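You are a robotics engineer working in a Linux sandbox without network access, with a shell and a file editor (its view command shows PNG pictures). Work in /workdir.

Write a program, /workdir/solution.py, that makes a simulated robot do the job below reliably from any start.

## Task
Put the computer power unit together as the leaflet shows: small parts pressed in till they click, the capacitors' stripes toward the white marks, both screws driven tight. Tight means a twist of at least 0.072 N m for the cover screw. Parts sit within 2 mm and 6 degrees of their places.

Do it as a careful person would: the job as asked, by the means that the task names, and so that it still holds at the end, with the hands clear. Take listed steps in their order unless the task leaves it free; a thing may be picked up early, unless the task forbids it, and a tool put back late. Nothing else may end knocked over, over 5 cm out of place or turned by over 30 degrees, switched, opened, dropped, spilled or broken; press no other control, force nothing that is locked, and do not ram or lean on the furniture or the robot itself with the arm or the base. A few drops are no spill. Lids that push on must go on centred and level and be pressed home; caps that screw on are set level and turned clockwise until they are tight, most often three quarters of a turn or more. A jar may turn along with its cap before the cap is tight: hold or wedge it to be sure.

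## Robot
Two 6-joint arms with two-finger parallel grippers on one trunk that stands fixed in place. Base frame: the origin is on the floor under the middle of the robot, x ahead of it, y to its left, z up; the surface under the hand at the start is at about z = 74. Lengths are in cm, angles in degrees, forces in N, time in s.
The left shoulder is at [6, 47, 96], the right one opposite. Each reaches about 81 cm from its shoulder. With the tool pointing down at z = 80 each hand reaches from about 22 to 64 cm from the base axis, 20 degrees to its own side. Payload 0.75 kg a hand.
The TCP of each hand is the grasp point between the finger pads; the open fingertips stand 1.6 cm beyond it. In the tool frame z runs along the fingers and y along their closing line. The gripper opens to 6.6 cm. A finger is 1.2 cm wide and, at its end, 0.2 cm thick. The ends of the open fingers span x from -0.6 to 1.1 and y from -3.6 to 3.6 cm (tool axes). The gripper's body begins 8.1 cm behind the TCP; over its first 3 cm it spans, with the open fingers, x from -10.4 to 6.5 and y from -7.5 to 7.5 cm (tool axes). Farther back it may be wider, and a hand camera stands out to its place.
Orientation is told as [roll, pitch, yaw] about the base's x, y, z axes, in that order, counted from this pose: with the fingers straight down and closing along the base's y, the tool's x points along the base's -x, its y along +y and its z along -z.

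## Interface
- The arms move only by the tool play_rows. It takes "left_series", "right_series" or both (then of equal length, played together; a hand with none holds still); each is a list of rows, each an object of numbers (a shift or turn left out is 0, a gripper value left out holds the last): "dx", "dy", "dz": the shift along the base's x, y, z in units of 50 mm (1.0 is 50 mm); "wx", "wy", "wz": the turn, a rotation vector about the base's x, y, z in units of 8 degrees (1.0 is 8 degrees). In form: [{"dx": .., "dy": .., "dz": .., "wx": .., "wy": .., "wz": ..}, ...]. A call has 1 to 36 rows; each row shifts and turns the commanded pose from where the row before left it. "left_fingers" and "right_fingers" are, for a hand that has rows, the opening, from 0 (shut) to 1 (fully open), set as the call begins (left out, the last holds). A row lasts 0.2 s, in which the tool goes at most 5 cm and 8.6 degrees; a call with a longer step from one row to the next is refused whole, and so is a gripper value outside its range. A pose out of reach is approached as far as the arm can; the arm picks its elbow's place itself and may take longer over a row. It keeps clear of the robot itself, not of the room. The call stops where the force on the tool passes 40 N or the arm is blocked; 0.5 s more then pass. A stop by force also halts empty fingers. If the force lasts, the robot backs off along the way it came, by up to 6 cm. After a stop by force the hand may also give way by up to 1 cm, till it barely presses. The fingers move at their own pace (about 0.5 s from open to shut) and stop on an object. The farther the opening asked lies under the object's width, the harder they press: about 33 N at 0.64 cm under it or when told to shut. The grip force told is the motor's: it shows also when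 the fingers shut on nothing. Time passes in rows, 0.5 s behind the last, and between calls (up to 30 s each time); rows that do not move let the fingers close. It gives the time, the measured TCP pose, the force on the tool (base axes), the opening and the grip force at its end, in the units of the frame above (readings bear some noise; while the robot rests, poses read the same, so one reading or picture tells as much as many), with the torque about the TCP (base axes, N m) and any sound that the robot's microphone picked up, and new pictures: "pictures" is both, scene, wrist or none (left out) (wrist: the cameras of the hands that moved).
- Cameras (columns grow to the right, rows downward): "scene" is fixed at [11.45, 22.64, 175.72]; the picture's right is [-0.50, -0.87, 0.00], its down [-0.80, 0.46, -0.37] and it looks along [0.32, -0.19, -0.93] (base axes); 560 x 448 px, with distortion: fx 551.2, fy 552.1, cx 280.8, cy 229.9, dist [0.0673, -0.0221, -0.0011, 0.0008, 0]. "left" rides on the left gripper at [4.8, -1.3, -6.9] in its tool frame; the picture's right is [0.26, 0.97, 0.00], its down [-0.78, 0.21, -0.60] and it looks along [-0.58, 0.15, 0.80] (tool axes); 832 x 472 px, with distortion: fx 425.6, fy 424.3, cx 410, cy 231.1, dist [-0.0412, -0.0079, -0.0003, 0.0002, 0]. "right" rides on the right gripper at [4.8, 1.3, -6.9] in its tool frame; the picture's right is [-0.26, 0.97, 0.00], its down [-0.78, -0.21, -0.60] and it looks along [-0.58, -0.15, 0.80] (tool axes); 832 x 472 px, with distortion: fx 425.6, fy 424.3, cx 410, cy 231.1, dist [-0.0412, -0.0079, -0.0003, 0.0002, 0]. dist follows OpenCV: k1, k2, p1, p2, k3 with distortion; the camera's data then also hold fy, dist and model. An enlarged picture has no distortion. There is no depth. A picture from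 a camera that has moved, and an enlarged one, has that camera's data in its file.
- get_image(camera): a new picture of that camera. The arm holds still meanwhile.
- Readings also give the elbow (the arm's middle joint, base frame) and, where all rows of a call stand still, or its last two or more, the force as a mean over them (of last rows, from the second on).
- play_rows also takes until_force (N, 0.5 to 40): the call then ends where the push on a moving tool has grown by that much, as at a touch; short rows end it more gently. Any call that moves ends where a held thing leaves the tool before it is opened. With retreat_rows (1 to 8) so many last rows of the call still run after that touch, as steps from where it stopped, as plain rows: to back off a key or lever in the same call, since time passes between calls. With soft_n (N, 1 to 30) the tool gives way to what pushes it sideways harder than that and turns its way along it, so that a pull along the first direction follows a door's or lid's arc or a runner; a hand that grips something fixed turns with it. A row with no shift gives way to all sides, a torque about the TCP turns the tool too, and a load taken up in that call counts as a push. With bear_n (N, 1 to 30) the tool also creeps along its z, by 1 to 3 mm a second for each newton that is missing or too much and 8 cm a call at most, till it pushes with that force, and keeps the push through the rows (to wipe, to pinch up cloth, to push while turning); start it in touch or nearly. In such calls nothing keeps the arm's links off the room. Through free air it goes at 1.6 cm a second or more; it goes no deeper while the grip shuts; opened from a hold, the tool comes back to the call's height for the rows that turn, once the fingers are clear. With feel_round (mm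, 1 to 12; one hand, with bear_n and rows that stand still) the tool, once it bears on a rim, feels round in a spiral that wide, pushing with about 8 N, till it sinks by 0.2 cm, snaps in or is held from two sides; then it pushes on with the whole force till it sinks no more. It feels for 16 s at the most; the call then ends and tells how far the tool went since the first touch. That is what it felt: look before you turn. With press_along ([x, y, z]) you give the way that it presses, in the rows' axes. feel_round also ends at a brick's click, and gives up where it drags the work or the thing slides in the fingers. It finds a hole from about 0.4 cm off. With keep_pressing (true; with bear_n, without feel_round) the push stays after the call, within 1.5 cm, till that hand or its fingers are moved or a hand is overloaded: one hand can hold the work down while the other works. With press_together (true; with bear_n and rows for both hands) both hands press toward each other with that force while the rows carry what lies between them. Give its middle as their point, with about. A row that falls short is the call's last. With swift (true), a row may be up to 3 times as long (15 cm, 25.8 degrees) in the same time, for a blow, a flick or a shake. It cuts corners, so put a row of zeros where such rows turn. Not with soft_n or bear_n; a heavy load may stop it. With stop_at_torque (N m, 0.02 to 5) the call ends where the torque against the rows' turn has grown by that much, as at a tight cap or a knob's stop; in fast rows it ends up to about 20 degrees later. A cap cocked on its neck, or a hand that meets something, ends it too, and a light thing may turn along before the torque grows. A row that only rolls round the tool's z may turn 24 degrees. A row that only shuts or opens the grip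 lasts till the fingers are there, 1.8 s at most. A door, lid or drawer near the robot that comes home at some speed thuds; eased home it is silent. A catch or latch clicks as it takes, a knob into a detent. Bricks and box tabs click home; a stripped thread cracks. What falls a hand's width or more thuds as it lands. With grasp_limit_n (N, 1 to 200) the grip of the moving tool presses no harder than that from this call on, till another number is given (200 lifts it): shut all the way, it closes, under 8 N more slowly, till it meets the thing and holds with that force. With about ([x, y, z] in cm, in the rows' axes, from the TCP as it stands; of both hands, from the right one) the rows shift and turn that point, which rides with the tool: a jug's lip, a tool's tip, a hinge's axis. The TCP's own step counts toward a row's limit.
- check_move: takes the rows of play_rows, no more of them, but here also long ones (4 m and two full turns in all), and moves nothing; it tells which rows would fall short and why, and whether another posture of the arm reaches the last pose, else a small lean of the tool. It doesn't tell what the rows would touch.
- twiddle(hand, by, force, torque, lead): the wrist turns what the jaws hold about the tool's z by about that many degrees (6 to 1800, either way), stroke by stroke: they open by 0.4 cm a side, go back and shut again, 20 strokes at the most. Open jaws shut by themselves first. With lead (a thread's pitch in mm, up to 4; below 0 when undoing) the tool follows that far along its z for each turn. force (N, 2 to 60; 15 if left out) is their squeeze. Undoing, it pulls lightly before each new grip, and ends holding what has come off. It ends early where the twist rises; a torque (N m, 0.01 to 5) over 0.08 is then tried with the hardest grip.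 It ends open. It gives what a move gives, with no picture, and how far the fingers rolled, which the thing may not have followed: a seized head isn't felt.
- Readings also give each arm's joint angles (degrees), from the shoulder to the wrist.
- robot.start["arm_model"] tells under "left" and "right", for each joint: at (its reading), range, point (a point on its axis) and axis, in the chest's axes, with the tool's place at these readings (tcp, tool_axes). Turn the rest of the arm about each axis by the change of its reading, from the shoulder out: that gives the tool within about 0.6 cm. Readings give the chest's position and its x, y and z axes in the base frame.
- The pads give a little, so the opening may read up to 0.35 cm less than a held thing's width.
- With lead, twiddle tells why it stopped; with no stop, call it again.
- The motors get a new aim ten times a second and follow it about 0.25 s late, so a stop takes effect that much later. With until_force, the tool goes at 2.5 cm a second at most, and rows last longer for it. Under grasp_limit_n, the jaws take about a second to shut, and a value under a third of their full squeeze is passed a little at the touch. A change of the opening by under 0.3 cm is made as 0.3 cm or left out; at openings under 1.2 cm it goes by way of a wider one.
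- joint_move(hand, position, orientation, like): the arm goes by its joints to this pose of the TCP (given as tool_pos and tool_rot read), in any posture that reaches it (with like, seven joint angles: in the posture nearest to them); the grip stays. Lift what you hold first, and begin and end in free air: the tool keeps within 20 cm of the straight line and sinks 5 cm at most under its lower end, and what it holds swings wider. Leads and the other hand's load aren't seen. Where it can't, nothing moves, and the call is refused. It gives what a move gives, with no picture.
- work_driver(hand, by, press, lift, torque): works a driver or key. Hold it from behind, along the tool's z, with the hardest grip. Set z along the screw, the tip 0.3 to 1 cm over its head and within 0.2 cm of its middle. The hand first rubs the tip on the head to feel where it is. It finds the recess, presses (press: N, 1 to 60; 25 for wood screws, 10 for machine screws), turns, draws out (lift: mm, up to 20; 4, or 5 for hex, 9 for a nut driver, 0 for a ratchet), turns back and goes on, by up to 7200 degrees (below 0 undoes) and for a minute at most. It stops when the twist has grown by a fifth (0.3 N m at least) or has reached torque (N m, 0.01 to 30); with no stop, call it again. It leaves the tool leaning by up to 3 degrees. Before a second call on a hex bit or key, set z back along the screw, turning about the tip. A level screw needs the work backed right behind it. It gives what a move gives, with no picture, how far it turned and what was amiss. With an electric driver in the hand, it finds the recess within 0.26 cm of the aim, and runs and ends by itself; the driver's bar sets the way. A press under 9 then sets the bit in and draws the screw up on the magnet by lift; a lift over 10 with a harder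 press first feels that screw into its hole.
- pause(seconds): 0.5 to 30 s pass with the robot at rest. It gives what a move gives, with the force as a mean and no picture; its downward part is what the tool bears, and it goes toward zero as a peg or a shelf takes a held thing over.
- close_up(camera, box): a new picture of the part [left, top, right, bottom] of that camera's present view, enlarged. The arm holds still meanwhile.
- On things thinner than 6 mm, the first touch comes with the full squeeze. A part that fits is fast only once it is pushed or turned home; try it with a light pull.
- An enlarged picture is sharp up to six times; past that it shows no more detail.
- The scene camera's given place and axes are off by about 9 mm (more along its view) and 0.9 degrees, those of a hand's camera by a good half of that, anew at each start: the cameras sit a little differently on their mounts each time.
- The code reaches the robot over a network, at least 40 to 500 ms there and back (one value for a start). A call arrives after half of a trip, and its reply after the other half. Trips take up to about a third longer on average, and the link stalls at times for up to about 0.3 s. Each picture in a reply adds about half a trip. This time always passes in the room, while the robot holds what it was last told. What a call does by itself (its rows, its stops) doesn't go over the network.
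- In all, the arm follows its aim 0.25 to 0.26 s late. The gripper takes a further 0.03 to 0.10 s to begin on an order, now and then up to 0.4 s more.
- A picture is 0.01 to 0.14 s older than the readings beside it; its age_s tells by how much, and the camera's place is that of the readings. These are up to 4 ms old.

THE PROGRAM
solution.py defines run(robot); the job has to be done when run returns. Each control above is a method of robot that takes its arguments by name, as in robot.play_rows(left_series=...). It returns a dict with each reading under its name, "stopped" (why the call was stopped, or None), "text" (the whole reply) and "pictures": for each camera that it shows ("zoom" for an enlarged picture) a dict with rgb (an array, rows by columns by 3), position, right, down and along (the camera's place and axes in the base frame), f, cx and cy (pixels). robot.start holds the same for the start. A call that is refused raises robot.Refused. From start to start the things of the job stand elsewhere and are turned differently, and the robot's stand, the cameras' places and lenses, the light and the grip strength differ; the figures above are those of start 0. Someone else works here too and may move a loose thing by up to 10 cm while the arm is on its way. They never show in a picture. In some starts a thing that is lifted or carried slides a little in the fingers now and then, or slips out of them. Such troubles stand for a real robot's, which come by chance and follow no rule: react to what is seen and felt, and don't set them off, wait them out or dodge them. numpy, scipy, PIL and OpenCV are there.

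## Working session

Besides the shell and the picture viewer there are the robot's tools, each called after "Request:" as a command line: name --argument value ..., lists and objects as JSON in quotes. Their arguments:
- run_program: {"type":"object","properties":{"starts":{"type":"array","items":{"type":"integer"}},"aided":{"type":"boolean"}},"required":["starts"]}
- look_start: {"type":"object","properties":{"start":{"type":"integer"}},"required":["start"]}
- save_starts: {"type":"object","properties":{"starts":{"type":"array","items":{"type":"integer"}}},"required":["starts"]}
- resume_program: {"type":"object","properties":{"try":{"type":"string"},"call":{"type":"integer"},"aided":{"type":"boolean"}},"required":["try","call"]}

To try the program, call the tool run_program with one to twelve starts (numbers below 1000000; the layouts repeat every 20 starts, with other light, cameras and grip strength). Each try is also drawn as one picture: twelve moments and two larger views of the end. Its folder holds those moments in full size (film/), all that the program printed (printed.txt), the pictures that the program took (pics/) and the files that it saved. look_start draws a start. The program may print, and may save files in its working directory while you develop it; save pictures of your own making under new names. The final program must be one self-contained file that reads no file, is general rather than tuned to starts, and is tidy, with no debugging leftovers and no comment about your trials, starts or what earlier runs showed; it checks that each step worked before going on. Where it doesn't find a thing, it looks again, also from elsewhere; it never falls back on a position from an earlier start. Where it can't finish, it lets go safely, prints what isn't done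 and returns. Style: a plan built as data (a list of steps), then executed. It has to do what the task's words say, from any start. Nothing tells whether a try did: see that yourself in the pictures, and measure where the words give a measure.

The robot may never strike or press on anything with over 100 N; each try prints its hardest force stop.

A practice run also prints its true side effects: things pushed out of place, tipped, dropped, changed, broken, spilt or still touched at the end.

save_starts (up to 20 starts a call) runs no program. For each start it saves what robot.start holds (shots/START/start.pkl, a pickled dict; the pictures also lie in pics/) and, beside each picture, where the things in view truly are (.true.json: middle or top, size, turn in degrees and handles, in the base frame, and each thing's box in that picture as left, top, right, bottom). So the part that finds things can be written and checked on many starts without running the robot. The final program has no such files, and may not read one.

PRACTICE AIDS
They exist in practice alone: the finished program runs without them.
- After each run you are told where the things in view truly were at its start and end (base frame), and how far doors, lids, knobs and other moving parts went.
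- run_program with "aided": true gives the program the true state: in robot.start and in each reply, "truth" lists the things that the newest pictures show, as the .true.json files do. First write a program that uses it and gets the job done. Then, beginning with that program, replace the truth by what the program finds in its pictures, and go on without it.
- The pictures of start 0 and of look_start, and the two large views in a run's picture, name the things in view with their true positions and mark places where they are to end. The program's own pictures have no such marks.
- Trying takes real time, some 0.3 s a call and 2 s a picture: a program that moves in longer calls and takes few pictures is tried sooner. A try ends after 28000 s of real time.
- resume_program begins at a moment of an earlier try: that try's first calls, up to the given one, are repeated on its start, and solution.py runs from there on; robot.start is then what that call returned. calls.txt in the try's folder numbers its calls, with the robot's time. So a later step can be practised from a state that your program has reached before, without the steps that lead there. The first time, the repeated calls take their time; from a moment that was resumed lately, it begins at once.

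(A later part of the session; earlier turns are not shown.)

View /workdir/v/a.png

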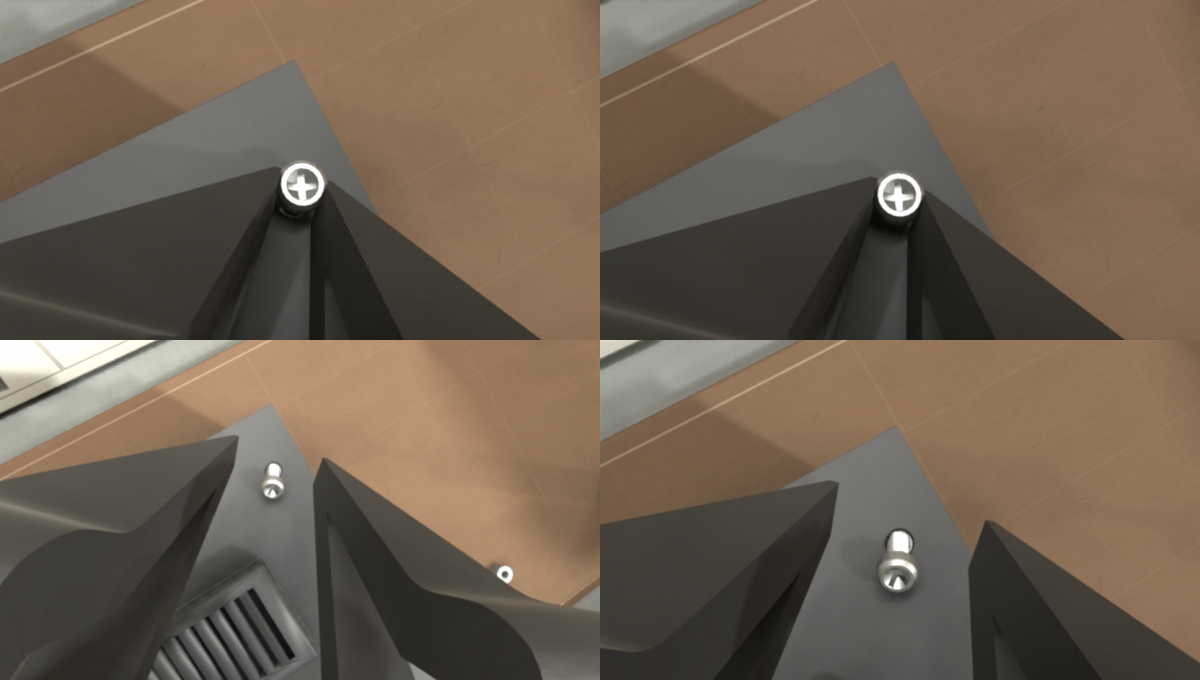

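```bash
cd /workdir && cat dev/hooks.py dev/env.py dev/full.py | cut -c1-260; cat dev/mk.py; cat src/f_terrain.py
```

```text
def instrument(robot):
    old=Scene.adopt
    def adopt(S,arm,fit):
        robot.note('look',side=arm.side,poses=fit.poses,before=S.poses(),mount=arm.mount,gape=arm.gape(),pics=[v.index for v in fit.views],support={n:fit.support(n) for n in fit.poses},parents={n:b.parent for n,b in S.beliefs.items()})
        old(S,arm,fit)
    Scene.adopt=adopt
    init=View.__init__
    def vinit(v,picture,*a,**k): init(v,picture,*a,**k); v.index=picture.get('index')
    View.__init__=vinit
def snapshot(S,tag):
    st=dict(beliefs={n:tuple(b) for n,b in S.beliefs.items()},extra={k:v for k,v in vars(S).items() if k not in('robot','arms','beliefs','hold')},
            hold={k:(tuple(v) if k=='grasp' else v) for k,v in vars(S.hold).items() if k not in ('scene','arm','helper')} if S.hold else None,
            arms={s:{k:v for k,v in vars(a).items() if k not in('robot','kinematics','reply')} for s,a in S.arms.items()},
            wide={s:{k:v for k,v in S.robot.start['pictures'][s].items() if k!='rgb'} for s in S.arms})
    S.robot.note('snap',name=tag,state=st); print('SNAP',tag,'call',len(S.robot.log)+S.robot.base)
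def restore(robot,st):
    robot.start=dict(robot.start); robot.start['pictures']={s:dict(p,rgb=np.zeros((472,832,3),np.uint8)) for s,p in st['wide'].items()}
    S=Scene(robot); S.beliefs={n:Belief(*b) for n,b in st['beliefs'].items()}; vars(S).update(st['extra'])
    if st.get('hold'):
        S.hold=Driver.__new__(Driver); vars(S.hold).update({k:(Grasp(*v) if k=='grasp' else v) for k,v in st['hold'].items()},scene=S,arm=S.arms['right'],helper=S.arms['left'])
    for s,a in S.arms.items():
        vars(a).update(st['arms'][s])
        if 'told_mount' not in st['arms'][s]: a.told_mount=TOLD0[s]
        a.crept(a.read,robot.start)
    return S
Recorder.base=0
TOLD0={s:np.array(m) for s,m in {'left': [[0.25665787185464833, -0.7741103248157537, -0.578688121382054, 4.804037574830012], [0.9665022860761922, 0.20572887299101522, 0.1534567099456418, -1.2480795429292542], [0.00026043144404004664, -0.5986892648373568, 0.800
import sys,glob,pickle,time
for _f in sorted(glob.glob('/workdir/src/*.py')): exec(compile(open(_f).read(),_f,'exec'))
exec(open('/workdir/dev/ortho.py').read())
sys.path.insert(0,'/workdir')
from lv import load,sheet
np.set_printoptions(precision=2,suppress=True,linewidth=200)
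def campose(p,W): return pose(p['position']-np.array(W),Rotation.from_matrix(np.c_[p['right'],p['down'],p['along']]).as_matrix())
def readpose(r,h): return pose(r[h+'_tool_pos'],Rotation.from_euler('xyz',r[h+'_tool_rot'],degrees=True).as_matrix()@DOWN)
def loadrec(run):
    d=sorted(glob.glob(f'/workdir/runs/{run}*'))[0]; R=pickle.load(open(d+'/rec.pkl','rb')); R['dir']=d
    R['files']=[f for f in sorted(glob.glob(d+'/pics/*.png'),key=lambda f:int(f.split('/')[-1].split('_')[0])) if not f.split('/')[-1].startswith('000')]
    npic=sum(len(r['pictures']) for n,k,r in R['log']); R['files']=R['files'][len(R['files'])-npic:]
    for c,p in R['start']['pictures'].items() if not R.get('base') else ():
        try: p['rgb']=cv2.imread(f'{d}/pics/000_{c}.png')[:,:,::-1]
        except Exception: pass
    return R
def picof(R,p):
    if isinstance(p,int): p=[q for n,k,r in R['log'] for q in r['pictures'].values()][p]
    return dict(p,rgb=np.ascontiguousarray(cv2.imread(R['files'][p['index']])[:,:,::-1]))
def refit(R,note,S=None):
    """Fit of a recorded look, at its recorded poses."""
    side=note['side']; views=[View(picof(R,i),side,note['mount'],finger_bodies(side,note['gape'],True)) for i in note['pics']]
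    bodies=[Body(MESHES['bench'],'world')]+[Body(MESHES[kind_of(n)],n) for n in note['parents']]
    B=[Belief(side,'world',note['poses'][side],spread_of(.1,.1,.1,.5,.5,.5))]+[Belief(n,p,inverse(note['poses'][p])@note['poses'][n],spread_of(.1,.1,.1,2,2,2)) for n,p in note['parents'].items()]
    return Fit(views,bodies,note['poses'],B)
def looks(R): return [n for n in R['notes'] if n['tag']=='look']
def mont(ims,cols,out='/workdir/v/a.png',w=None):
    w=w or 1200//cols; ims=[cv2.resize(i,(w,w*i.shape[0]//i.shape[1]),interpolation=cv2.INTER_AREA) for i in ims]; h=max(i.shape[0] for i in ims)
    ims=[np.pad(i,((0,h-i.shape[0]),(0,0),(0,0))) for i in ims]; ims+=[ims[0]*0]*(-len(ims)%cols)
    cv2.imwrite(out,np.vstack([np.hstack(ims[i:i+cols]) for i in range(0,len(ims),cols)])[:,:,::-1])
def shown(R,note,k=-1,dots=True):
    f=refit(R,note).draw()
    for d in f.drawings: d.match(f.poses,4*d.view.zoom); d.pull(f.poses,f.names,0.8)
    return overlay(f.drawings[k],f.poses) if dots else f.views[k].rgb
def short(T): return '(%.2f %.2f %.2f|%.0f %.0f %.0f)'%(*T[:3,3],*turn_vector(T))
import builtins
TRACE=[]
def print(*a,**k):
    t=' '.join(map(str,a)); TRACE.append(t)
    if not t.startswith(('  [','SNAP','Done','Not done')) and TRACE.count(t)==1: builtins.print(t[:1500 if 'Traceback' in t else 90],flush=True)
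def trace(robot):
    G=globals()
    def say(*a): print('  [%d t%.0f]'%(len(robot.log)+robot.base,next((r['time'] for n,k,r in reversed(robot.log) if 'time' in r),0)),*a,flush=True)
    def wrap(owner,name,tell):
        old=owner[name] if isinstance(owner,dict) else getattr(owner,name)
        def new(*a,**k):
            t=time.process_time(); r=old(*a,**k); m=tell(r,time.process_time()-t,*a,**k)
            if m: say(m)
            return r
        owner.__setitem__(name,new) if isinstance(owner,dict) else setattr(owner,name,new)
    def look(fit,t,S,arm,around=None,wide=True,focus=None,enough=0):
        s='look %s%s reg %.2f/%d'%(arm.side[0],'w'*wide+'z'*(around is not None),*fit.support('world',*fit.riders('case')))
        if focus: s+=' %s %.2f/%d %s'%(focus,*fit.support(focus),short(inverse(S.pose_of('case'))@S.pose_of(focus)))
        if focus and S.hold and S.hold.name==focus: s+=' ray %s'%unit(S.pose_of(focus)[:3,3]-(arm.tool()@arm.mount)[:3,3])
        return s+' pic %s'%fit.views[-1].index
    wrap(Scene,'look',look)
    wrap(Scene,'forget',lambda r,t,S,n:'FORGET '+n)
    wrap(G,'spot_part',lambda r,t,S,a,v,n:r and 'spotted %s %s'%(n,short(S.pose_of(n))))
    wrap(G,'plan_move',lambda m,t,S,n,*a:m and 'PLAN %s %s lean %.0f>%.0f w%.1f final %s to %s cpu %.0f'%(n,m.arm.side,*[math.degrees(math.acos(min(1,-(p@m.grasp.tool)[2,2]))) for p in (S.pose_of(n),m.target)],m.grasp.width,m.final,short(m.target),t))
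    wrap(G,'trim',lambda r,t,a,g,p,*x:'trim left %s'%tip_error(a,g,p))
    wrap(G,'lower',lambda r,t,a,g,p,*x:'lower left %s F %s'%(tip_error(a,g,p),a.force))
    wrap(G,'press',lambda r,t,a,p,m:'pressed clicked %d'%a.clicked)
    wrap(G,'touch_down',lambda r,t,a,g,p:'touch left %s F %s'%(tip_error(a,g,p),a.force))
    wrap(Motors,'ease',lambda r,t,a:'ease at %s F %s'%(a.tool()[:3,3],a.force))
    wrap(Hold,'pick',lambda r,t,H:'picked %s opening %.2f'%(H.name,H.arm.opening))
    wrap(G,'plan_fetch',lambda m,t,S,n:m and 'FETCH %s %s %s w%.1f span %.1f'%(n,m.arm.side,short(S.pose_of(n)@m.grasp.tool),m.grasp.width,m.grasp.span))
    wrap(G,'travel',lambda r,t,S,a,g,o=None:'travel %s %s q %s cpu %.1f'%(a.side,short(a.tool()),np.round(a.joints).astype(int),t))
    wrap(G,'examine',lambda r,t,S,n:'examined %s %s'%(n,short(S.pose_of(n))))
    wrap(G,'sits_right',lambda r,t,S,a,n,f:'sits_right %s %s'%(r,short(S.beliefs[n].mean)))
    wrap(G,'best_stroke',lambda r,t,*a:len(a[1])>8 and 'stroke %s'%(r,))
    wrap(G,'reckon_screw',lambda r,t,S,n,turned:'turned %.0f'%turned)
    wrap(Motors,'play',lambda r,t,a,*x,**k:(not r or 'heard' in a.reply['text']) and 'PLAY %s %s: %s'%(a.side,r,' | '.join(l for l in a.reply['text'].split('\n') if any(w in l for w in ('heard','stop','reach')))[:200]))
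    tw=Driver.twists
    def twists(D,c,first,span,force):
        got=[]
        try:
            for x in tw(D,c,first,span,force): got.append(x[1]); yield x
        finally: say('twists from',first,'F',force,np.array(got))
    Driver.twists=twists
    wrap(Driver,'stroke',lambda r,t,*a:'STROKE %s'%(r,))
    wrap(Driver,'seat',lambda r,t,D,head,angle:'seated %s'%(D.scene.pose_of('driver')[:3,3]-head()))
def run(robot):
    robot=Recorder(robot); instrument(robot); trace(robot)
    try:
        if 'STATE' in globals(): S=restore(robot,STATE); S.last_seen=getattr(S,'last_seen',{})
        else: S=Scene(robot)
        def snapped(k,f):
            def g(S,*a):
                try: f(S,*a)
                except Exception as e:
                    if not isinstance(e,Trouble): print(traceback.format_exc()[-900:])
                    raise
                snapshot(S,'s%d'%k)
            return g
        carry_out(S,[(t,snapped(k,f),*a) for k,(t,f,*a) in enumerate(PLAN) if FIRST<=k<=LAST])
    except Exception: print(traceback.format_exc()[-1500:])
    robot.save(); open('trace.txt','w').write('\n'.join(TRACE)+'\n')
"""mk.py [RUN SNAP] [last]: traced build of solution.py; with RUN and SNAP (sK) it resumes after that plan step."""
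import sys,pickle,glob,base64,zlib,subprocess
a=sys.argv[1:]; text=''; first=0; x=[p for p in a if p.endswith('.py')]; a=[p for p in a if p not in x]
if len(a)>=2:
    run,name=a[:2]; a=a[2:]
    R=pickle.load(open(sorted(glob.glob(f'/workdir/runs/{run}*'))[0]+'/rec.pkl','rb'))
    n=[n for n in R['notes'] if n['tag']=='snap' and n['name']==name][-1]
    base=R.get('base',0)+n['call']; first=int(name[1:])+1 if name[1:].isdigit() else 0
    text='import base64,zlib\nSTATE=pickle.loads(zlib.decompress(base64.b64decode(%r)))\nRecorder.base=%d\n'%(base64.b64encode(zlib.compress(pickle.dumps(n['state']))),base)
    print('resume at call',base)
open('/workdir/dev/state.py','w').write(text+'FIRST,LAST=%d,%d\n'%(first,int(a[0]) if a else 99))
subprocess.run(['python3','build.py','dev/rec.py','dev/hooks.py','dev/state.py','dev/full.py',*x],cwd='/workdir')
# ---------------------------------------------------------------- keeping clear

MARGINS = np.array([0.1, 0.2, 0.4, 0.8, 1.5, 2.5, 4.5])


def lattice(xs, ys, zs, spacing):
    """Points on the faces of a box."""
    axes = [np.linspace(a, b, int(math.ceil((b - a) / spacing)) + 1) for a, b in (xs, ys, zs)]
    points = corners(*axes)
    return points[((points == points.min(0)) | (points == points.max(0))).any(1)]


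def finger_outline():
    """Points on the finger of the +y side, with the grade of margin that each needs."""
    points = []
    for z in (1.6, 1.25, 0.9, 0.45, 0.0, -0.6, -1.2, -2.0, -2.8, -3.6):
        part = (1.6 - z) / 5.2
        for x in np.linspace(-0.2 - 1.8 * part, 0.8 + 1.2 * part, 3 + int(3 * part)):
            points += [(x, y, z, 0 if z > -0.1 else 1) for y in (0.5 * part, 0.16 + 2.25 * part)]
    knuckle = lattice((-2.8, 2.8), (0.55, 3.2), (-7.0, -4.5), 1.4)
    return np.vstack([points, np.c_[knuckle, np.full(len(knuckle), 2)]])


FINGER = finger_outline()
PALM = np.vstack([np.c_[points, np.full(len(points), grade)] for points, grade in (
    (lattice((-3.1, 3.1), (-7.5, 7.5), (-9.6, -7.2), 1.6), 3),
    (lattice((3.1, 6.5), (-2.6, 2.6), (-9.6, -6.9), 1.8), 3),
    (lattice((-2.1, 2.1), (-2.1, 2.1), (-2.3, 0), 1.5) @ turn(-25 * Y) + (-8.25, 0, -10.4), 3),
    (lattice((-3.0, 3.0), (-3.0, 3.0), (-22.0, -10.0), 3.0), 4))])


def hand_outline(opening):
    finger = FINGER + (0, opening / 2, 0, 0)
    return np.vstack([finger, finger * (1, -1, 1, 1), PALM])


def surface_points(mesh, count):
    """Points strewn evenly over a mesh, the face of each, and the area that each stands for."""
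    a, b, c = (mesh.points[mesh.faces[:, k]] for k in range(3))
    areas = np.cumsum(np.linalg.norm(np.cross(b - a, c - a), axis=1) / 2)
    face = np.searchsorted(areas, (np.arange(count) + 0.5) / count * areas[-1])
    u, v = np.sqrt(np.arange(count) * 0.7549 % 1)[:, None], (np.arange(count) * 0.5698 % 1)[:, None]
    return a[face] * (1 - u) + b[face] * u * (1 - v) + c[face] * u * v, face, areas[-1] / count


class Terrain:
    """How high things stand over each spot. What clears it may also rise straight up."""

    CELL, CORNER, SHAPE = 0.1, np.array([-40.0, -60.0]), (800, 1200)

    def __init__(self, things):
        heights = np.full(self.SHAPE, -1.2, np.float32)
        tops = np.vstack([carry(place, mesh.points)[mesh.faces[mesh.normals @ place[2, :3] > -0.01]]
                          for mesh, place in things])
        outlines = np.rint((tops[..., 1::-1] - self.CORNER[::-1]) / self.CELL * 16).astype(np.int32)
        levels = tops[..., 2].max(1)
        for k in np.argsort(levels):
            cv2.fillConvexPoly(heights, outlines[k], float(levels[k]), shift=4)
        self.heights, self.grown = heights, np.empty((len(MARGINS), *self.SHAPE), np.float32)
        reached = 0
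        for grade, margin in enumerate(MARGINS):
            for reached in range(reached + 1, round(margin / self.CELL) + 1):
                shape = cv2.MORPH_CROSS if reached % 2 else cv2.MORPH_RECT
                heights = cv2.dilate(heights, cv2.getStructuringElement(shape, (3, 3)))
            self.grown[grade] = heights + 0.8 * margin

    def cells(self, points):
        cells = np.clip((points[..., :2] - self.CORNER) / self.CELL + 0.5, 0, np.subtract(self.SHAPE, 1)).astype(int)
        return cells[..., 0], cells[..., 1]

    def room(self, points, grades):
        """How far each point lies over the terrain grown by the margin of its grade."""
        return points[..., 2] - self.grown[(np.clip(grades, 0, len(MARGINS) - 1), *self.cells(points))]

    def clearance(self, tools, outline, extra=0):
        """The least room of an outline, for each of a stack of poses."""
        points = outline[:, :3] @ np.swapaxes(tools[:, :3, :3], 1, 2) + tools[:, None, :3, 3]
        return self.room(points, outline[:, 3].astype(int) + extra).min(1)

    def forearm_clearance(self, arm, joints):
        swing, upper = np.radians(arm.kinematics.sense * joints[:, 0]), np.radians(joints[:, 1] + UPPER_ARM_BEND)
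        lower = np.radians(joints[:, 1] + joints[:, 2])
        along = np.linspace(0.3, 1.0, 6) * FOREARM
        out = UPPER_ARM * np.sin(upper)[:, None] + np.sin(lower)[:, None] * along
        up = UPPER_ARM * np.cos(upper)[:, None] + np.cos(lower)[:, None] * along
        points = np.stack([out * np.cos(swing)[:, None], out * np.sin(swing)[:, None], up - 2.0], -1)
        return self.room(carry(arm.ends()[0], points + arm.kinematics.shoulder), 6).min(1)

    def in_sight(self, eyes, target):
        """Whether the target can be seen from each of these places."""
        rays = eyes - target
        steps = np.arange(1.0, 20.0, 0.2)[:, None, None] * rays / np.linalg.norm(rays, axis=1, keepdims=True) + target
        return (steps[..., 2] > self.heights[self.cells(steps)]).all(0)


def strain(joints):
    """How awkward postures are; infinite where the arm cannot hold them or steer well."""
    with np.errstate(invalid='ignore'):
        slack = np.minimum(joints - JOINT_LOW, JOINT_HIGH - joints).min(-1)
        stretch = joints[..., 2] - UPPER_ARM_BEND
        usable = (slack > 3) & (stretch > 14) & (joints[..., 4] > 12)
        cost = (np.maximum(35 - stretch, 0) / 20)**2 + (np.maximum(30 - joints[..., 4], 0) / 18)**2
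        cost += (np.maximum(15 - slack, 0) / 12)**2 + (joints[..., 3] / 150)**2
    return np.where(usable, cost, np.inf)


def eased(count):
    return (1 - np.cos(np.linspace(0, np.pi, count + 1)[1:])) / 2


def straight(arm, start, end, pace=1.0):
    """Joint angles along the straight line between two poses, a row apart."""
    step = gap(start, end)
    count = int(1.6 * max(norm(step[:3]) / pace, norm(step[3:]) / (3 * pace))) + 1
    return arm.joints_for(np.array([nudged(start, step * part) for part in eased(count)]))


def arch(start, end, rise):
    """Joint angles from one posture to another, with the shoulder raised on the way."""
    count = int(1.6 * max(np.abs((end - start) * (2.2, 2.2, 1.5, 1, 1, 0.7)).max() / 9, rise / 3)) + 2
    parts = eased(count)
    path = start + parts[:, None] * (end - start)
    lift = rise * 2 * np.sqrt(parts * (1 - parts))
    path[:, 1] -= lift
    path[:, 4] = np.clip(path[:, 4] + lift * np.cos(np.radians(path[:, 3])), 5, JOINT_HIGH[4] - 3)
    return path


def way_to(arm, goal, terrain, outline):
    """Joint angles that lead to a pose: straight up, over everything, and straight down.

    Where the arm does not reach high enough for that, the hand leans as it rises.
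    """
    def stairs(tool, margin, lean):
        lifts = np.array([0.0, 1.5, 3.0, 5.0, 7.0, 9.0, 12.0, 15.0, 18.0, 22.0])
        across = np.cross(Z, unit(tool[:3, 3] - carry(arm.ends()[0], arm.kinematics.shoulder)))
        tools = np.array([nudged(tool, lift * np.r_[Z, lean * across]) for lift in lifts])
        joints = arm.joints_for(tools)
        fine = (joints[:, 2] > UPPER_ARM_BEND + 12) & (joints > JOINT_LOW).all(1) & (joints < JOINT_HIGH).all(1)
        fine = (fine | (lifts == 0)) & np.isfinite(joints).all(1) & (terrain.clearance(tools, outline, margin) > 0)
        return list(zip(lifts[fine], tools[fine], joints[fine]))[:3]

    start = arm.tool()
    for leans, (near, far) in itertools.product([(0, 0), (-0.7, 0), (0, -0.7)], [(2, 3), (2, 2), (1, 2), (1, 1), (0, 1), (0, 0)]):
        choices = [(up[0] + down[0] + 0.7 * rise, up, down, rise) for up in stairs(start, near, leans[0])
                   for down in stairs(goal, near, leans[1]) for rise in (0, 4, 8, 13, 19, 27)]
        for _, up, down, rise in sorted(choices, key=lambda choice: choice[0]):
            path = arch(up[2], down[2], rise)
            dense = np.linspace(np.vstack([up[2], path[:-1]]), path, 3, endpoint=False).reshape(-1, 6)
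            tools = np.array([arm.tool(joints) for joints in dense])
            away = np.minimum(*[np.linalg.norm(tools[:, :3, 3] - end[1][:3, 3], axis=1) for end in (up, down)]) > 4
            if (terrain.clearance(tools, outline, near).min() > -0.1 and terrain.forearm_clearance(arm, dense).min() > 0
                    and (terrain.clearance(tools, outline, far)[away] > 0).all()):
                return [*(straight(arm, start, up[1]) if up[0] else ()), *path,
                        *(straight(arm, down[1], goal) if down[0] else ())]
    return None
```

```bash
cd /workdir && cp -r src src_044 2>/dev/null; wc -l src/*.py && cat src/g_scene.py
```

```text
   131 src/a_geom.py
   108 src/b_mesh.py
   178 src/c_models.py
   359 src/d_vision.py
   186 src/e_arm.py
   156 src/f_terrain.py
   199 src/g_scene.py
   219 src/h_search.py
   176 src/i_grasp.py
   258 src/j_moving.py
   328 src/k_handling.py
   265 src/l_screws.py
    71 src/m_plan.py
  2634 total
# ---------------------------------------------------------------- what is where

MESHES = {name: Mesh(solids) for name, solids in dict(
    bench=bench_solids(), case=case_solids(), board=board_solids(), fuse=fuse_solids(), choke=choke_solids(),
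    card=card_solids(), capacitor=capacitor_solids(), fan=fan_solids(), cover=cover_solids(), screw=screw_solids(),
    driver=driver_solids(), finger=finger_solids(), finger2=mirrored(finger_solids()), knuckle=knuckle_solids(),
    knuckle2=mirrored(knuckle_solids())).items()}
LEAFLET = Mesh([solid for k in range(26) for solid in box((17 + 0.5 * k, 40), (-34, 34), (-1.2, k), 'white')])
TRUNK = Mesh(box((-5, 17.2), (-62, 62), (70, 83.5), 'black'))
UNSEEN = Mesh(box((-15, 15), (-38, 42), (0, 9.3), 'black'))
ELBOW_ROOM = Mesh(post(0, 0, 8.0, (-8, 8), 'black'))
BENCH_HEIGHT = 75.2
TALL_PARTS = {'board', 'fan', 'cover'}

# Where the kit's holders keep their parts, and how closely.
HELD_READY = {
    'case': (pose((1, 0, 0)), (0.06, 0.06, 0.01, 0.05, 0.05, 0.5)),
    'board': (pose((6, 17.1, 1.36)), (0.1, 0.1, 0.03, 0.3, 0.3, 1)),
    'fuse': (pose((-11.5, 17, 1.1)), (0.03, 0.05, 0.03, 1, 0.1, 1)),
    'card': (pose((-11.5, 26.5, 0.3)), (0.08, 0.05, 0.03, 1, 3, 2)),
    'driver': (pose((*DRIVER_STAND, 0)), (0.3, 0.3, 0.1, 3, 3, 0.1)),
}
LEAST_DOUBT = spread_of(0.01, 0.01, 0.01, 0.1, 0.1, 0.1)


def kind_of(name):
    return name.split()[0]


def finger_bodies(frame, opening, blind):
    return [Body(MESHES[name + suffix], frame, pose(sign * opening / 2 * Y), blind or name == 'knuckle')
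            for name in ('finger', 'knuckle') for suffix, sign in (('', 1), ('2', -1))]


def locate_bench(views):
    """The pose of the work board in the base frame: the oblong that covers the most brown."""
    xs, ys = np.arange(-10, 110, 0.5), np.arange(-70, 80, 0.5)
    ground = np.stack(np.broadcast_arrays(xs[:, None], ys, BENCH_HEIGHT), -1)
    votes = np.zeros(ground.shape[:2], np.float32)
    for view in views:
        lit, hues = view.tones[..., 0] > 3.45, view.tones[..., 1:]
        hues = hues - np.median(hues[lit & (hues[..., 0] < np.median(hues[lit][:, 0]))], 0)
        brown = np.square((hues - (0.42, 0.04)) / (0.13, 0.05)).sum(-1) < 2.4
        pixels = view.project({'base': np.eye(4)}, ground)
        votes += look_up(np.float32(brown - 0.5 * (lit & (hues[..., 0] < 0.2))), pixels) * view.holds(pixels)
    around = corners(*[np.arange(-45, 45.1, 0.5)] * 2, [0]).reshape(181, 181, 3)
    best = []
    for yaw in range(-12, 13, 2):
        outside = (np.abs(around @ turn(yaw * Z)[:, :2]) - (15, 38)).max(-1)
        shape = np.float32(2.0 * (outside < 0) - (outside < 4))
        _, score, _, (column, row) = cv2.minMaxLoc(cv2.filter2D(votes, -1, shape, borderType=cv2.BORDER_CONSTANT))
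        best.append((score, xs[row], ys[column], yaw))
    _, x, y, yaw = max(best)
    return pose((x, y, BENCH_HEIGHT), turn(yaw * Z))


class Scene:
    """Beliefs about the parts, kept true by the pictures of the hand cameras."""

    def __init__(self, robot):
        self.robot = robot
        self.arms = {side: Arm(robot, side) for side in SIDES}
        self.beliefs = {name: Belief(name, 'world', place, spread_of(*doubt)) for name, (place, doubt) in HELD_READY.items()}
        self.last_seen, self.hold = {}, None

    def pose_of(self, name):
        if name in self.beliefs:
            return self.pose_of(self.beliefs[name].parent) @ self.beliefs[name].mean
        return self.arms[name].tool() if name in self.arms else np.eye(4)

    def poses(self):
        return {name: self.pose_of(name) for name in ['world', *self.arms, *self.beliefs]}

    def bodies(self, without=()):
        return [Body(MESHES['bench'], 'world')] + [
            Body(MESHES[kind_of(name)], name) for name in self.beliefs if name not in without]

    def put(self, name, parent, place, doubt):
        """Believe that a part lies at this place in the world and from now on rides on parent."""
        self.beliefs[name] = Belief(name, parent, inverse(self.pose_of(parent)) @ place, spread_of(*doubt))

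    def forget(self, name):
        self.last_seen[name] = self.pose_of(name)
        del self.beliefs[name]

    def lose_track(self, name):
        """Forget a part that lay loose on the bench, so that it is searched for."""
        if kind_of(name) in LOOSE and self.beliefs[name].parent == 'world' and (
                name not in HELD_READY or norm(gap(self.pose_of(name), HELD_READY[name][0])[:3]) > 1):
            self.forget(name)

    def loosen(self, name, spread):
        """Allow that a part has shifted since it was last seen."""
        self.beliefs[name] = self.beliefs[name]._replace(spread=self.beliefs[name].spread + spread)

    def terrain(self, arm, without=(), added=()):
        held = [name for name, belief in self.beliefs.items() if belief.parent in self.arms]
        things = [(body.mesh, self.pose_of(body.frame)) for body in self.bodies([*held, *without])]
        things += [(LEAFLET, np.eye(4)), (TRUNK, arm.ends()[0])] + [(UNSEEN, np.eye(4))] * bool(TALL_PARTS - set(self.beliefs))
        other = self.arms.get(self.beliefs['driver'].parent, arm)
        if other is not arm and 'driver' not in without:
            things += [(ELBOW_ROOM, pose(point)) for point in other.spine()]
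        return Terrain([*things, *added])

    def view(self, arm, around=None):
        """A new picture from a hand's camera, enlarged to take in some points if they are given."""
        if around is None:
            picture = self.robot.get_image(camera=arm.side)['pictures'][arm.side]
        else:
            picture = self.robot.close_up(camera=arm.side, box=self.zoom_box(arm, around))['pictures']['zoom']
        arm.crept(arm.locate, camera_pose(picture) @ inverse(arm.told_mount))
        fingers = [body for hand in self.arms.values() for body in finger_bodies(hand.side, hand.gape(), True)]
        return View(picture, arm.side, arm.mount, fingers)

    def zoom_box(self, arm, points):
        wide = self.robot.start['pictures'][arm.side]
        size = np.array(wide['rgb'].shape[1::-1])
        local = carry(inverse(arm.tool() @ arm.mount), points)
        pixels = wide['f'] * local[:, :2] / np.maximum(local[:, 2:], 2.0) + (wide['cx'], wide['cy'])
        low, high = np.clip(pixels.min(0), 0, size), np.clip(pixels.max(0), 0, size)
        half = size / 2 * np.clip(((high - low) / size).max(), 0.25, 1.0)
        middle = np.clip((low + high) / 2, half, size - half)
        return [int(value) for value in (*(middle - half), *(middle + half))]

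    def fit(self, arm, views):
        return Fit(views, self.bodies(), self.poses(), [arm.belief(), *self.beliefs.values()])

    def adopt(self, arm, fit):
        arm.learn(fit.belief(arm.side))
        for name, old in self.beliefs.items():
            new = fit.belief(name, old.parent)
            self.beliefs[name] = new._replace(spread=new.spread + LEAST_DOUBT * (np.diag(new.spread) < 0.98 * np.diag(old.spread)))

    def look(self, arm, around=None, wide=True, focus=None, enough=0.55):
        """Bring the beliefs in line with new pictures: a wide one, and one enlarged around some points.

        The part in focus is searched for more widely unless a large enough share of its edges is found.
        """
        views = [self.view(arm)] if wide else []
        if around is not None:
            views.append(self.view(arm, around))
        fit, doubt = self.fit(arm, views), arm.belief().spread
        if np.trace(doubt[:3, :3]) > 0.3**2:
            fit.search(arm.side, doubt, (8, 4))
        fit.refine(10, 6, 4)
        if not self.registered(fit):
            fit = self.fit(arm, views).search(arm.side, 9 * doubt, (8, 4)).refine(10, 6, 4)
        if focus and fit.support(focus)[0] < enough:
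            axes = both(fit.poses[self.beliefs[focus].parent])
            slack = 16 * axes @ self.beliefs[focus].spread @ axes.T
            again = Fit(views, fit.bodies, fit.poses, fit.beliefs).search(focus, slack, (12, 6)).refine(8, 5, 4)
            fit = again if again.support(focus)[0] > fit.support(focus)[0] + 0.1 else fit
        if self.registered(fit):
            self.adopt(arm, fit)
        return fit

    @staticmethod
    def registered(fit):
        share, count = fit.support('world', *fit.riders('case'))
        return share > 0.5 or count < 40

    def outline_of(self, name, margin=0.0, place=None):
        """The corners of a box around a part."""
        points = MESHES[kind_of(name)].points
        return carry(self.pose_of(name) if place is None else place, corners(*zip(points.min(0) - margin, points.max(0) + margin)))

    def calibrate_camera(self, arm):
        """Find where a camera sits on its hand from how the fingers show; returns a view with open fingers."""
        views = []
        for opening in (1.2, 2.6, 4.4, FULL_OPENING):
            arm.set_opening(opening)
            picture = self.robot.get_image(camera=arm.side)['pictures'][arm.side]
            views.append(View(picture, 'camera', np.eye(4), finger_bodies('hand', arm.opening, False)))
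        belief = Belief('camera', 'hand', arm.mount, spread_of(0.5, 0.5, 0.5, 0.5, 0.5, 0.5))
        fit = Fit(views, [], {'hand': np.eye(4), 'camera': arm.mount}, [belief])
        fit.search('camera', belief.spread, (12, 6)).refine(20, 10, 6, 4)
        if fit.support()[0] < 0.6:
            raise Trouble(f'the {arm.side} camera does not show its fingers clearly')
        arm.mount = fit.poses['camera']
        return picture

    def register(self, arm, picture):
        """Find the work board in an arm's first picture, and with it the arm's place in the world."""
        own = View(picture, 'base', arm.reading @ arm.mount)
        fixed = self.robot.get_image(camera='scene')['pictures']['scene']
        fixed = View(fixed, 'base', camera_pose(fixed))
        stands = [other.ends()[0] for other in self.arms.values() if other.errors.any()]
        stands += [inverse(locate_bench(views)) for views in ([own], [own, fixed], [fixed])]
        view, tries = View(picture, arm.side, arm.mount, finger_bodies(arm.side, arm.opening, True)), []
        for arm.stand in stands:
            fit = self.fit(arm, [view]).search(arm.side, arm.belief().spread, (16, 8, 4)).refine(12, 8, 5, 4)
            tries.append((fit.support()[0] * (fit.support()[1] > 150), arm.stand, fit))
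            if tries[-1][0] > 0.7:
                break
        support, arm.stand, fit = max(tries, key=lambda entry: entry[0])
        if support < 0.58:
            raise Trouble(f'the {arm.side} camera does not show the work board')
        self.adopt(arm, fit)
        return fit
```

```bash
cd /workdir && cat src/h_search.py
```

```text
# ---------------------------------------------------------------- finding loose parts


def lying(kind, rotation):
    """The pose in which a part rests on the bench, turned like this, with its middle over the origin."""
    points, middle = MESHES[kind].points @ rotation.T, rotation @ MESHES[kind].middle
    return pose((-middle[0], -middle[1], -points[:, 2].min()), rotation)


UPRIGHT = np.eye(3)
END_FOR_END = pose((0, 0, 4.0), turn(180 * X))
LETTERING = (-13.0, 0.8, 8.5)
# The paint that gives each loose part away, and the ways in which it can rest.
LOOSE = {
    'cover': ('slate', [lying('cover', UPRIGHT)]),
    'fan': ('black', [lying('fan', UPRIGHT)]),
    'capacitor': ('blue', [lying('capacitor', turn(-90 * Y)), lying('capacitor', UPRIGHT)]),
    'choke': ('copper', [lying('choke', turn(94 * X)), lying('choke', UPRIGHT)]),
    'screw': ('zinc', [lying('screw', turn(80 * X))]),
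    'board': ('ochre', [lying('board', UPRIGHT)]),
    'fuse': ('ivory', [lying('fuse', UPRIGHT)]),
    'card': ('green', [lying('card', turn(-90 * Y))]),
}
TONE_WIDTHS = {'brown': (0.4, 0.1, 0.04), 'copper': (0.45, 0.35, 0.16), 'blue': (0.45, 0.25, 0.09),
               'orange': (0.6, 0.3, 0.12), 'black': (0.5, 0.11, 0.04), 'slate': (0.55, 0.11, 0.04)}
Sighting = namedtuple('Sighting', 'match area support edges belief')


def is_big(kind):
    return MESHES[kind].radius > 4


def has_paint(indices, *paints):
    return np.isin(indices, [list(PAINTS).index(paint) for paint in paints])


def widened(mask, size):
    return cv2.dilate(mask.astype(np.uint8), np.ones((size, size), np.uint8)) > 0


class Evidence:
    """How much better than the bare bench or table each paint explains the pixels of a view."""

    def __init__(self, drawing, poses):
        self.view, self.poses, self.maps = drawing.view, poses, {}
        ground = self.view.on_level(poses, np.indices(drawing.paint.shape)[::-1].transpose(1, 2, 0), 0.0)
        beyond = np.maximum(np.abs(ground[..., 0]) - 15, np.abs(ground[..., 1]) - 38)
        bench, brown = has_paint(drawing.paint, 'brown', 'line'), tones(PAINTS['brown'][:3])
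        table = has_paint(drawing.paint, 'table') & (beyond < 18) & (ground[..., 0] > -15)
        self.bare = ~widened(~(bench | table), 5) & ~widened(drawing.hidden, 15)
        reddish = np.abs(self.view.tones[..., 1] - 0.43) < 0.24
        self.tones = self.view.tones + brown - self.usual(self.view.tones, bench & reddish, brown + 0.2 * X)
        grey = self.usual(self.tones, table & (beyond < 5) & (self.tones[..., 0] > brown[0]), tones((175, 175, 170)))
        self.ground = np.where(bench, self.likelihood('brown'), self.likeness(grey, (0.25, 0.1, 0.04)))
        printed = (np.abs(ground[..., 0] - LETTERING[0]) < LETTERING[1]) & (np.abs(ground[..., 1]) < LETTERING[2])
        self.weights = np.float32(self.bare * np.where(printed, 0.4, 1.0))

    def usual(self, image, region, default):
        values = image[region & self.bare][::7]
        return np.median(values, 0) if len(values) > 70 else default

    def likeness(self, tone, widths):
        misses = (self.tones - tone) / np.float32(widths)
        return np.log(np.exp(-0.5 * np.einsum('ijk,ijk->ij', misses, misses)) + 0.03)

    def likelihood(self, paint):
        return self.likeness(tones(PAINTS[paint][:3]), TONE_WIDTHS.get(paint, (0.7, 0.13, 0.05)))

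    def of(self, paint):
        """From -1, where a pixel is surely bare, to 1, where it surely has this paint."""
        if paint not in self.maps:
            self.maps[paint] = np.float32(np.clip((self.likelihood(paint) - self.ground) / 2.5, -1, 1) * self.weights)
        return self.maps[paint]

    def hot_spots(self, kind, rest, count):
        """Places on the bench where much of a part's main paint shows, in patches rather than in thin lines."""
        mesh = MESHES[kind]
        height = carry(rest, mesh.middle)[2] * (1.2 if is_big(kind) else 1.0)
        ground = corners(np.arange(-16, 16, 0.1), np.arange(-40, 41, 0.1), [height]).reshape(320, -1, 3)
        pixels = self.view.project(self.poses, ground)
        seen = np.maximum(look_up(self.of(LOOSE[kind][0]), pixels), -0.2) * self.view.holds(pixels)
        patches = cv2.morphologyEx(seen, cv2.MORPH_OPEN, cv2.getStructuringElement(cv2.MORPH_ELLIPSE, (5, 5)))
        heat = cv2.GaussianBlur(0.3 * seen + 0.7 * patches, (0, 0), 3.4 * mesh.radius)
        spots = []
        for _ in range(count):
            _, peak, _, (column, row) = cv2.minMaxLoc(heat)
            if peak > 0.08:
                spots.append(ground[row, column] * (1, 1, 0))
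            cv2.circle(heat, (column, row), int(12 * mesh.radius), -1, -1)
        return spots

    def cover(self, kind, places):
        """For each of a stack of poses: how much of a part's outline has its paints, in square cm."""
        mesh = MESHES[kind]
        points, face, area = surface_points(mesh, 260)
        local = inverse(self.view.camera(self.poses)) @ places
        turned = np.swapaxes(local[:, :3, :3], 1, 2)
        points = points @ turned + local[:, None, :3, 3]
        facing = -np.einsum('ijk,ijk->ij', mesh.normals[face] @ turned, points) / np.linalg.norm(points, axis=2)
        pixels = self.view.pixels(points)
        total = np.zeros(len(places))
        for paint in np.unique(mesh.paint[face]):
            mine = mesh.paint[face] == paint
            seen = look_up(self.of(list(PAINTS)[paint]), pixels[:, mine]) * self.view.holds(pixels[:, mine])
            total += area * (seen * np.maximum(facing[:, mine], 0)).sum(1)
        return total

    def best_place(self, kind, rest, spot, yaws):
        """The pose near a spot in which a part best fills what shows there."""
        reach, yaws = 0.6 * MESHES[kind].radius, np.asarray(yaws, float)
        for sweep in (12.0, 4.0, 0.0):
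            shifts = spot + corners(*[np.linspace(-reach, reach, 7)] * 2, [0])
            places = np.repeat([pose(rotation=turn(yaw * Z)) @ rest for yaw in yaws], len(shifts), 0)
            places[:, :3, 3] += np.tile(shifts, (len(yaws), 1))
            scores = self.cover(kind, places)
            best = int(np.argmax(scores))
            spot, reach = shifts[best % len(shifts)], reach / 3
            yaws = yaws[best // len(shifts)] + np.linspace(-sweep, sweep, 7)
        return places[best]


def agreement(fit, evidence, name):
    """How well a part's paints show inside its outline and stop there (up to 1), and its area in square cm."""
    def mean(values, region):
        return values[region].sum() / max(evidence.weights[region].sum(), 1)

    drawing = next(drawing for drawing in fit.drawings if drawing.view is evidence.view)
    mine = drawing.owner == [body.frame for body in drawing.bodies].index(name)
    if not mine.any():
        return 0.0, 0.0
    shown = sum(evidence.of(list(PAINTS)[paint]) * (drawing.paint == paint) for paint in np.unique(drawing.paint[mine]))
    inside, outside = (cv2.distanceTransform(np.uint8(mask), cv2.DIST_L2, 3) * drawing.depth[mine].mean() / drawing.view.f
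                       for mask in (mine, ~mine))
    spill = mean(evidence.of(LOOSE[kind_of(name)][0]), (outside > 0.15) & (outside < 0.6))
    area = np.square(drawing.depth[mine & evidence.bare] / drawing.view.f).sum()
    return mean(shown, inside > 0.07) - max(spill + 0.45, 0), float(area)


def resting_doubt(kind):
    return (1, 1, 0.04, 0.3, 0.3, 8) if is_big(kind) else (0.3, 0.3, 0.06, 4, 4, 10)


def evidence_in(scene, view, without=()):
    poses = scene.poses()
    return Evidence(Drawing(view, scene.bodies(without), poses), poses)


def sightings(scene, evidence, name, rest, spot):
    """The ways in which a part may rest near a spot, each fitted to the picture, the best first."""
    kind, found = kind_of(name), []
    others = [body._replace(blind=body.frame != 'world') for body in scene.bodies([name])]
    for yaws in np.arange(0, 180 if kind == 'cover' else 360, 15).reshape(2, -1):
        place = evidence.best_place(kind, rest, spot, yaws)
        belief = Belief(name, 'world', place, spread_of(*resting_doubt(kind)))
        fit = Fit([evidence.view], others + [Body(MESHES[kind], name)], {**evidence.poses, name: place}, [belief])
        if is_big(kind):
            fit.search(name, spread_of(1, 1, 0.01, 0.1, 0.1, 8), (8, 4), 600).refine(8)
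        fit.refine(5, 3)
        match, area = agreement(fit, evidence, name)
        found.append(Sighting(match, area, *fit.support(name), fit.belief(name)))
    return sorted(found, key=merit, reverse=True)


def merit(sighting):
    return sighting.match * sighting.area * sighting.support


def plausible(sighting, kind, strict):
    """Whether a sighting is worth a closer look or, if strict, can be believed. Print on the bench is much like a screw."""
    middle = carry(sighting.belief.mean, MESHES[kind].middle)
    area, match, support, edges = (0.45, 0.75 if kind == 'screw' else 0.58, 0.66, 24) if strict else (0.2, 0.4, 0.5, 6)
    return (sighting.area > area * MESHES[kind].radius**2 * (0.5 if is_big(kind) else 1.0) and sighting.match > match
            and sighting.support > support and sighting.edges > edges and abs(middle[0]) < 17 and abs(middle[1]) < 42)


def spot_part(scene, arm, view, name):
    """Look for a missing part in a view, and confirm it enlarged; tells whether it was found."""
    kind, evidence = kind_of(name), evidence_in(scene, view)
    rests = LOOSE[kind][1]
    hunches = [sightings(scene, evidence, name, rest, spot)[0] for rest in rests
               for spot in evidence.hot_spots(kind, rest, 2 if is_big(kind) else 4)]
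    tried = []
    for hunch in sorted(hunches, key=merit, reverse=True):
        spot = carry(hunch.belief.mean, MESHES[kind].middle) * (1, 1, 0)
        if not plausible(hunch, kind, False) or any(norm(spot - other) < 1.5 for other in tried):
            continue
        tried.append(spot)
        close = evidence_in(scene, scene.view(arm, scene.outline_of(name, 2.0, hunch.belief.mean)))
        best = max((sightings(scene, close, name, rest, spot)[0] for rest in rests), key=merit)
        if plausible(best, kind, True):
            scene.beliefs[name] = best.belief._replace(spread=best.belief.spread + spread_of(0.15, 0.15, 0.02, 0.5, 0.5, 1))
            return True
    return False


def facing_shown(scene, view, name):
    """The pose of a fan or capacitor, turned round where its marks say so; None if no marked face is in sight."""
    place = scene.pose_of(name)
    eye = carry(inverse(place), view.camera(scene.poses())[:3, 3]) - MESHES[kind_of(name)].middle
    circle = np.array([turn(angle * Z) @ -X for angle in range(0, 360, 4)])

    def shades(points):
        pixels = view.project(scene.poses(), carry(place, points))
        return look_up(view.tones, pixels) if view.holds(pixels, 3).all() else None

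    if kind_of(name) == 'fan':
        hub = shades(0.8 * circle @ turn(90 * X) + (0, math.copysign(1.3, eye[1]), 4.05))
        if hub is None or abs(unit(eye)[1]) < 0.35:
            return None
        return place if (np.median(hub[:, 1]) > 0.6) == (eye[1] > 0) else place @ pose(rotation=turn(180 * Z))
    if eye[2] < 0:
        place, eye = place @ END_FOR_END, eye * (1, -1, -1)
    rim, disc = shades(0.92 * circle + 4 * Z), shades(0.45 * circle + 4 * Z)
    if rim is None or unit(eye - 2 * Z)[2] < 0.35:
        return None
    pale = sum(np.roll(rim[:, 0] + 0.5 * rim[:, 1], k) for k in range(-5, 6)) / 11
    if pale.max() - np.median(pale) + np.median(disc[:, 1]) - np.median(rim[:, 1]) < 0.65:
        return place @ END_FOR_END
    return place @ pose(rotation=turn(4 * np.argmax(pale) * Z))
```

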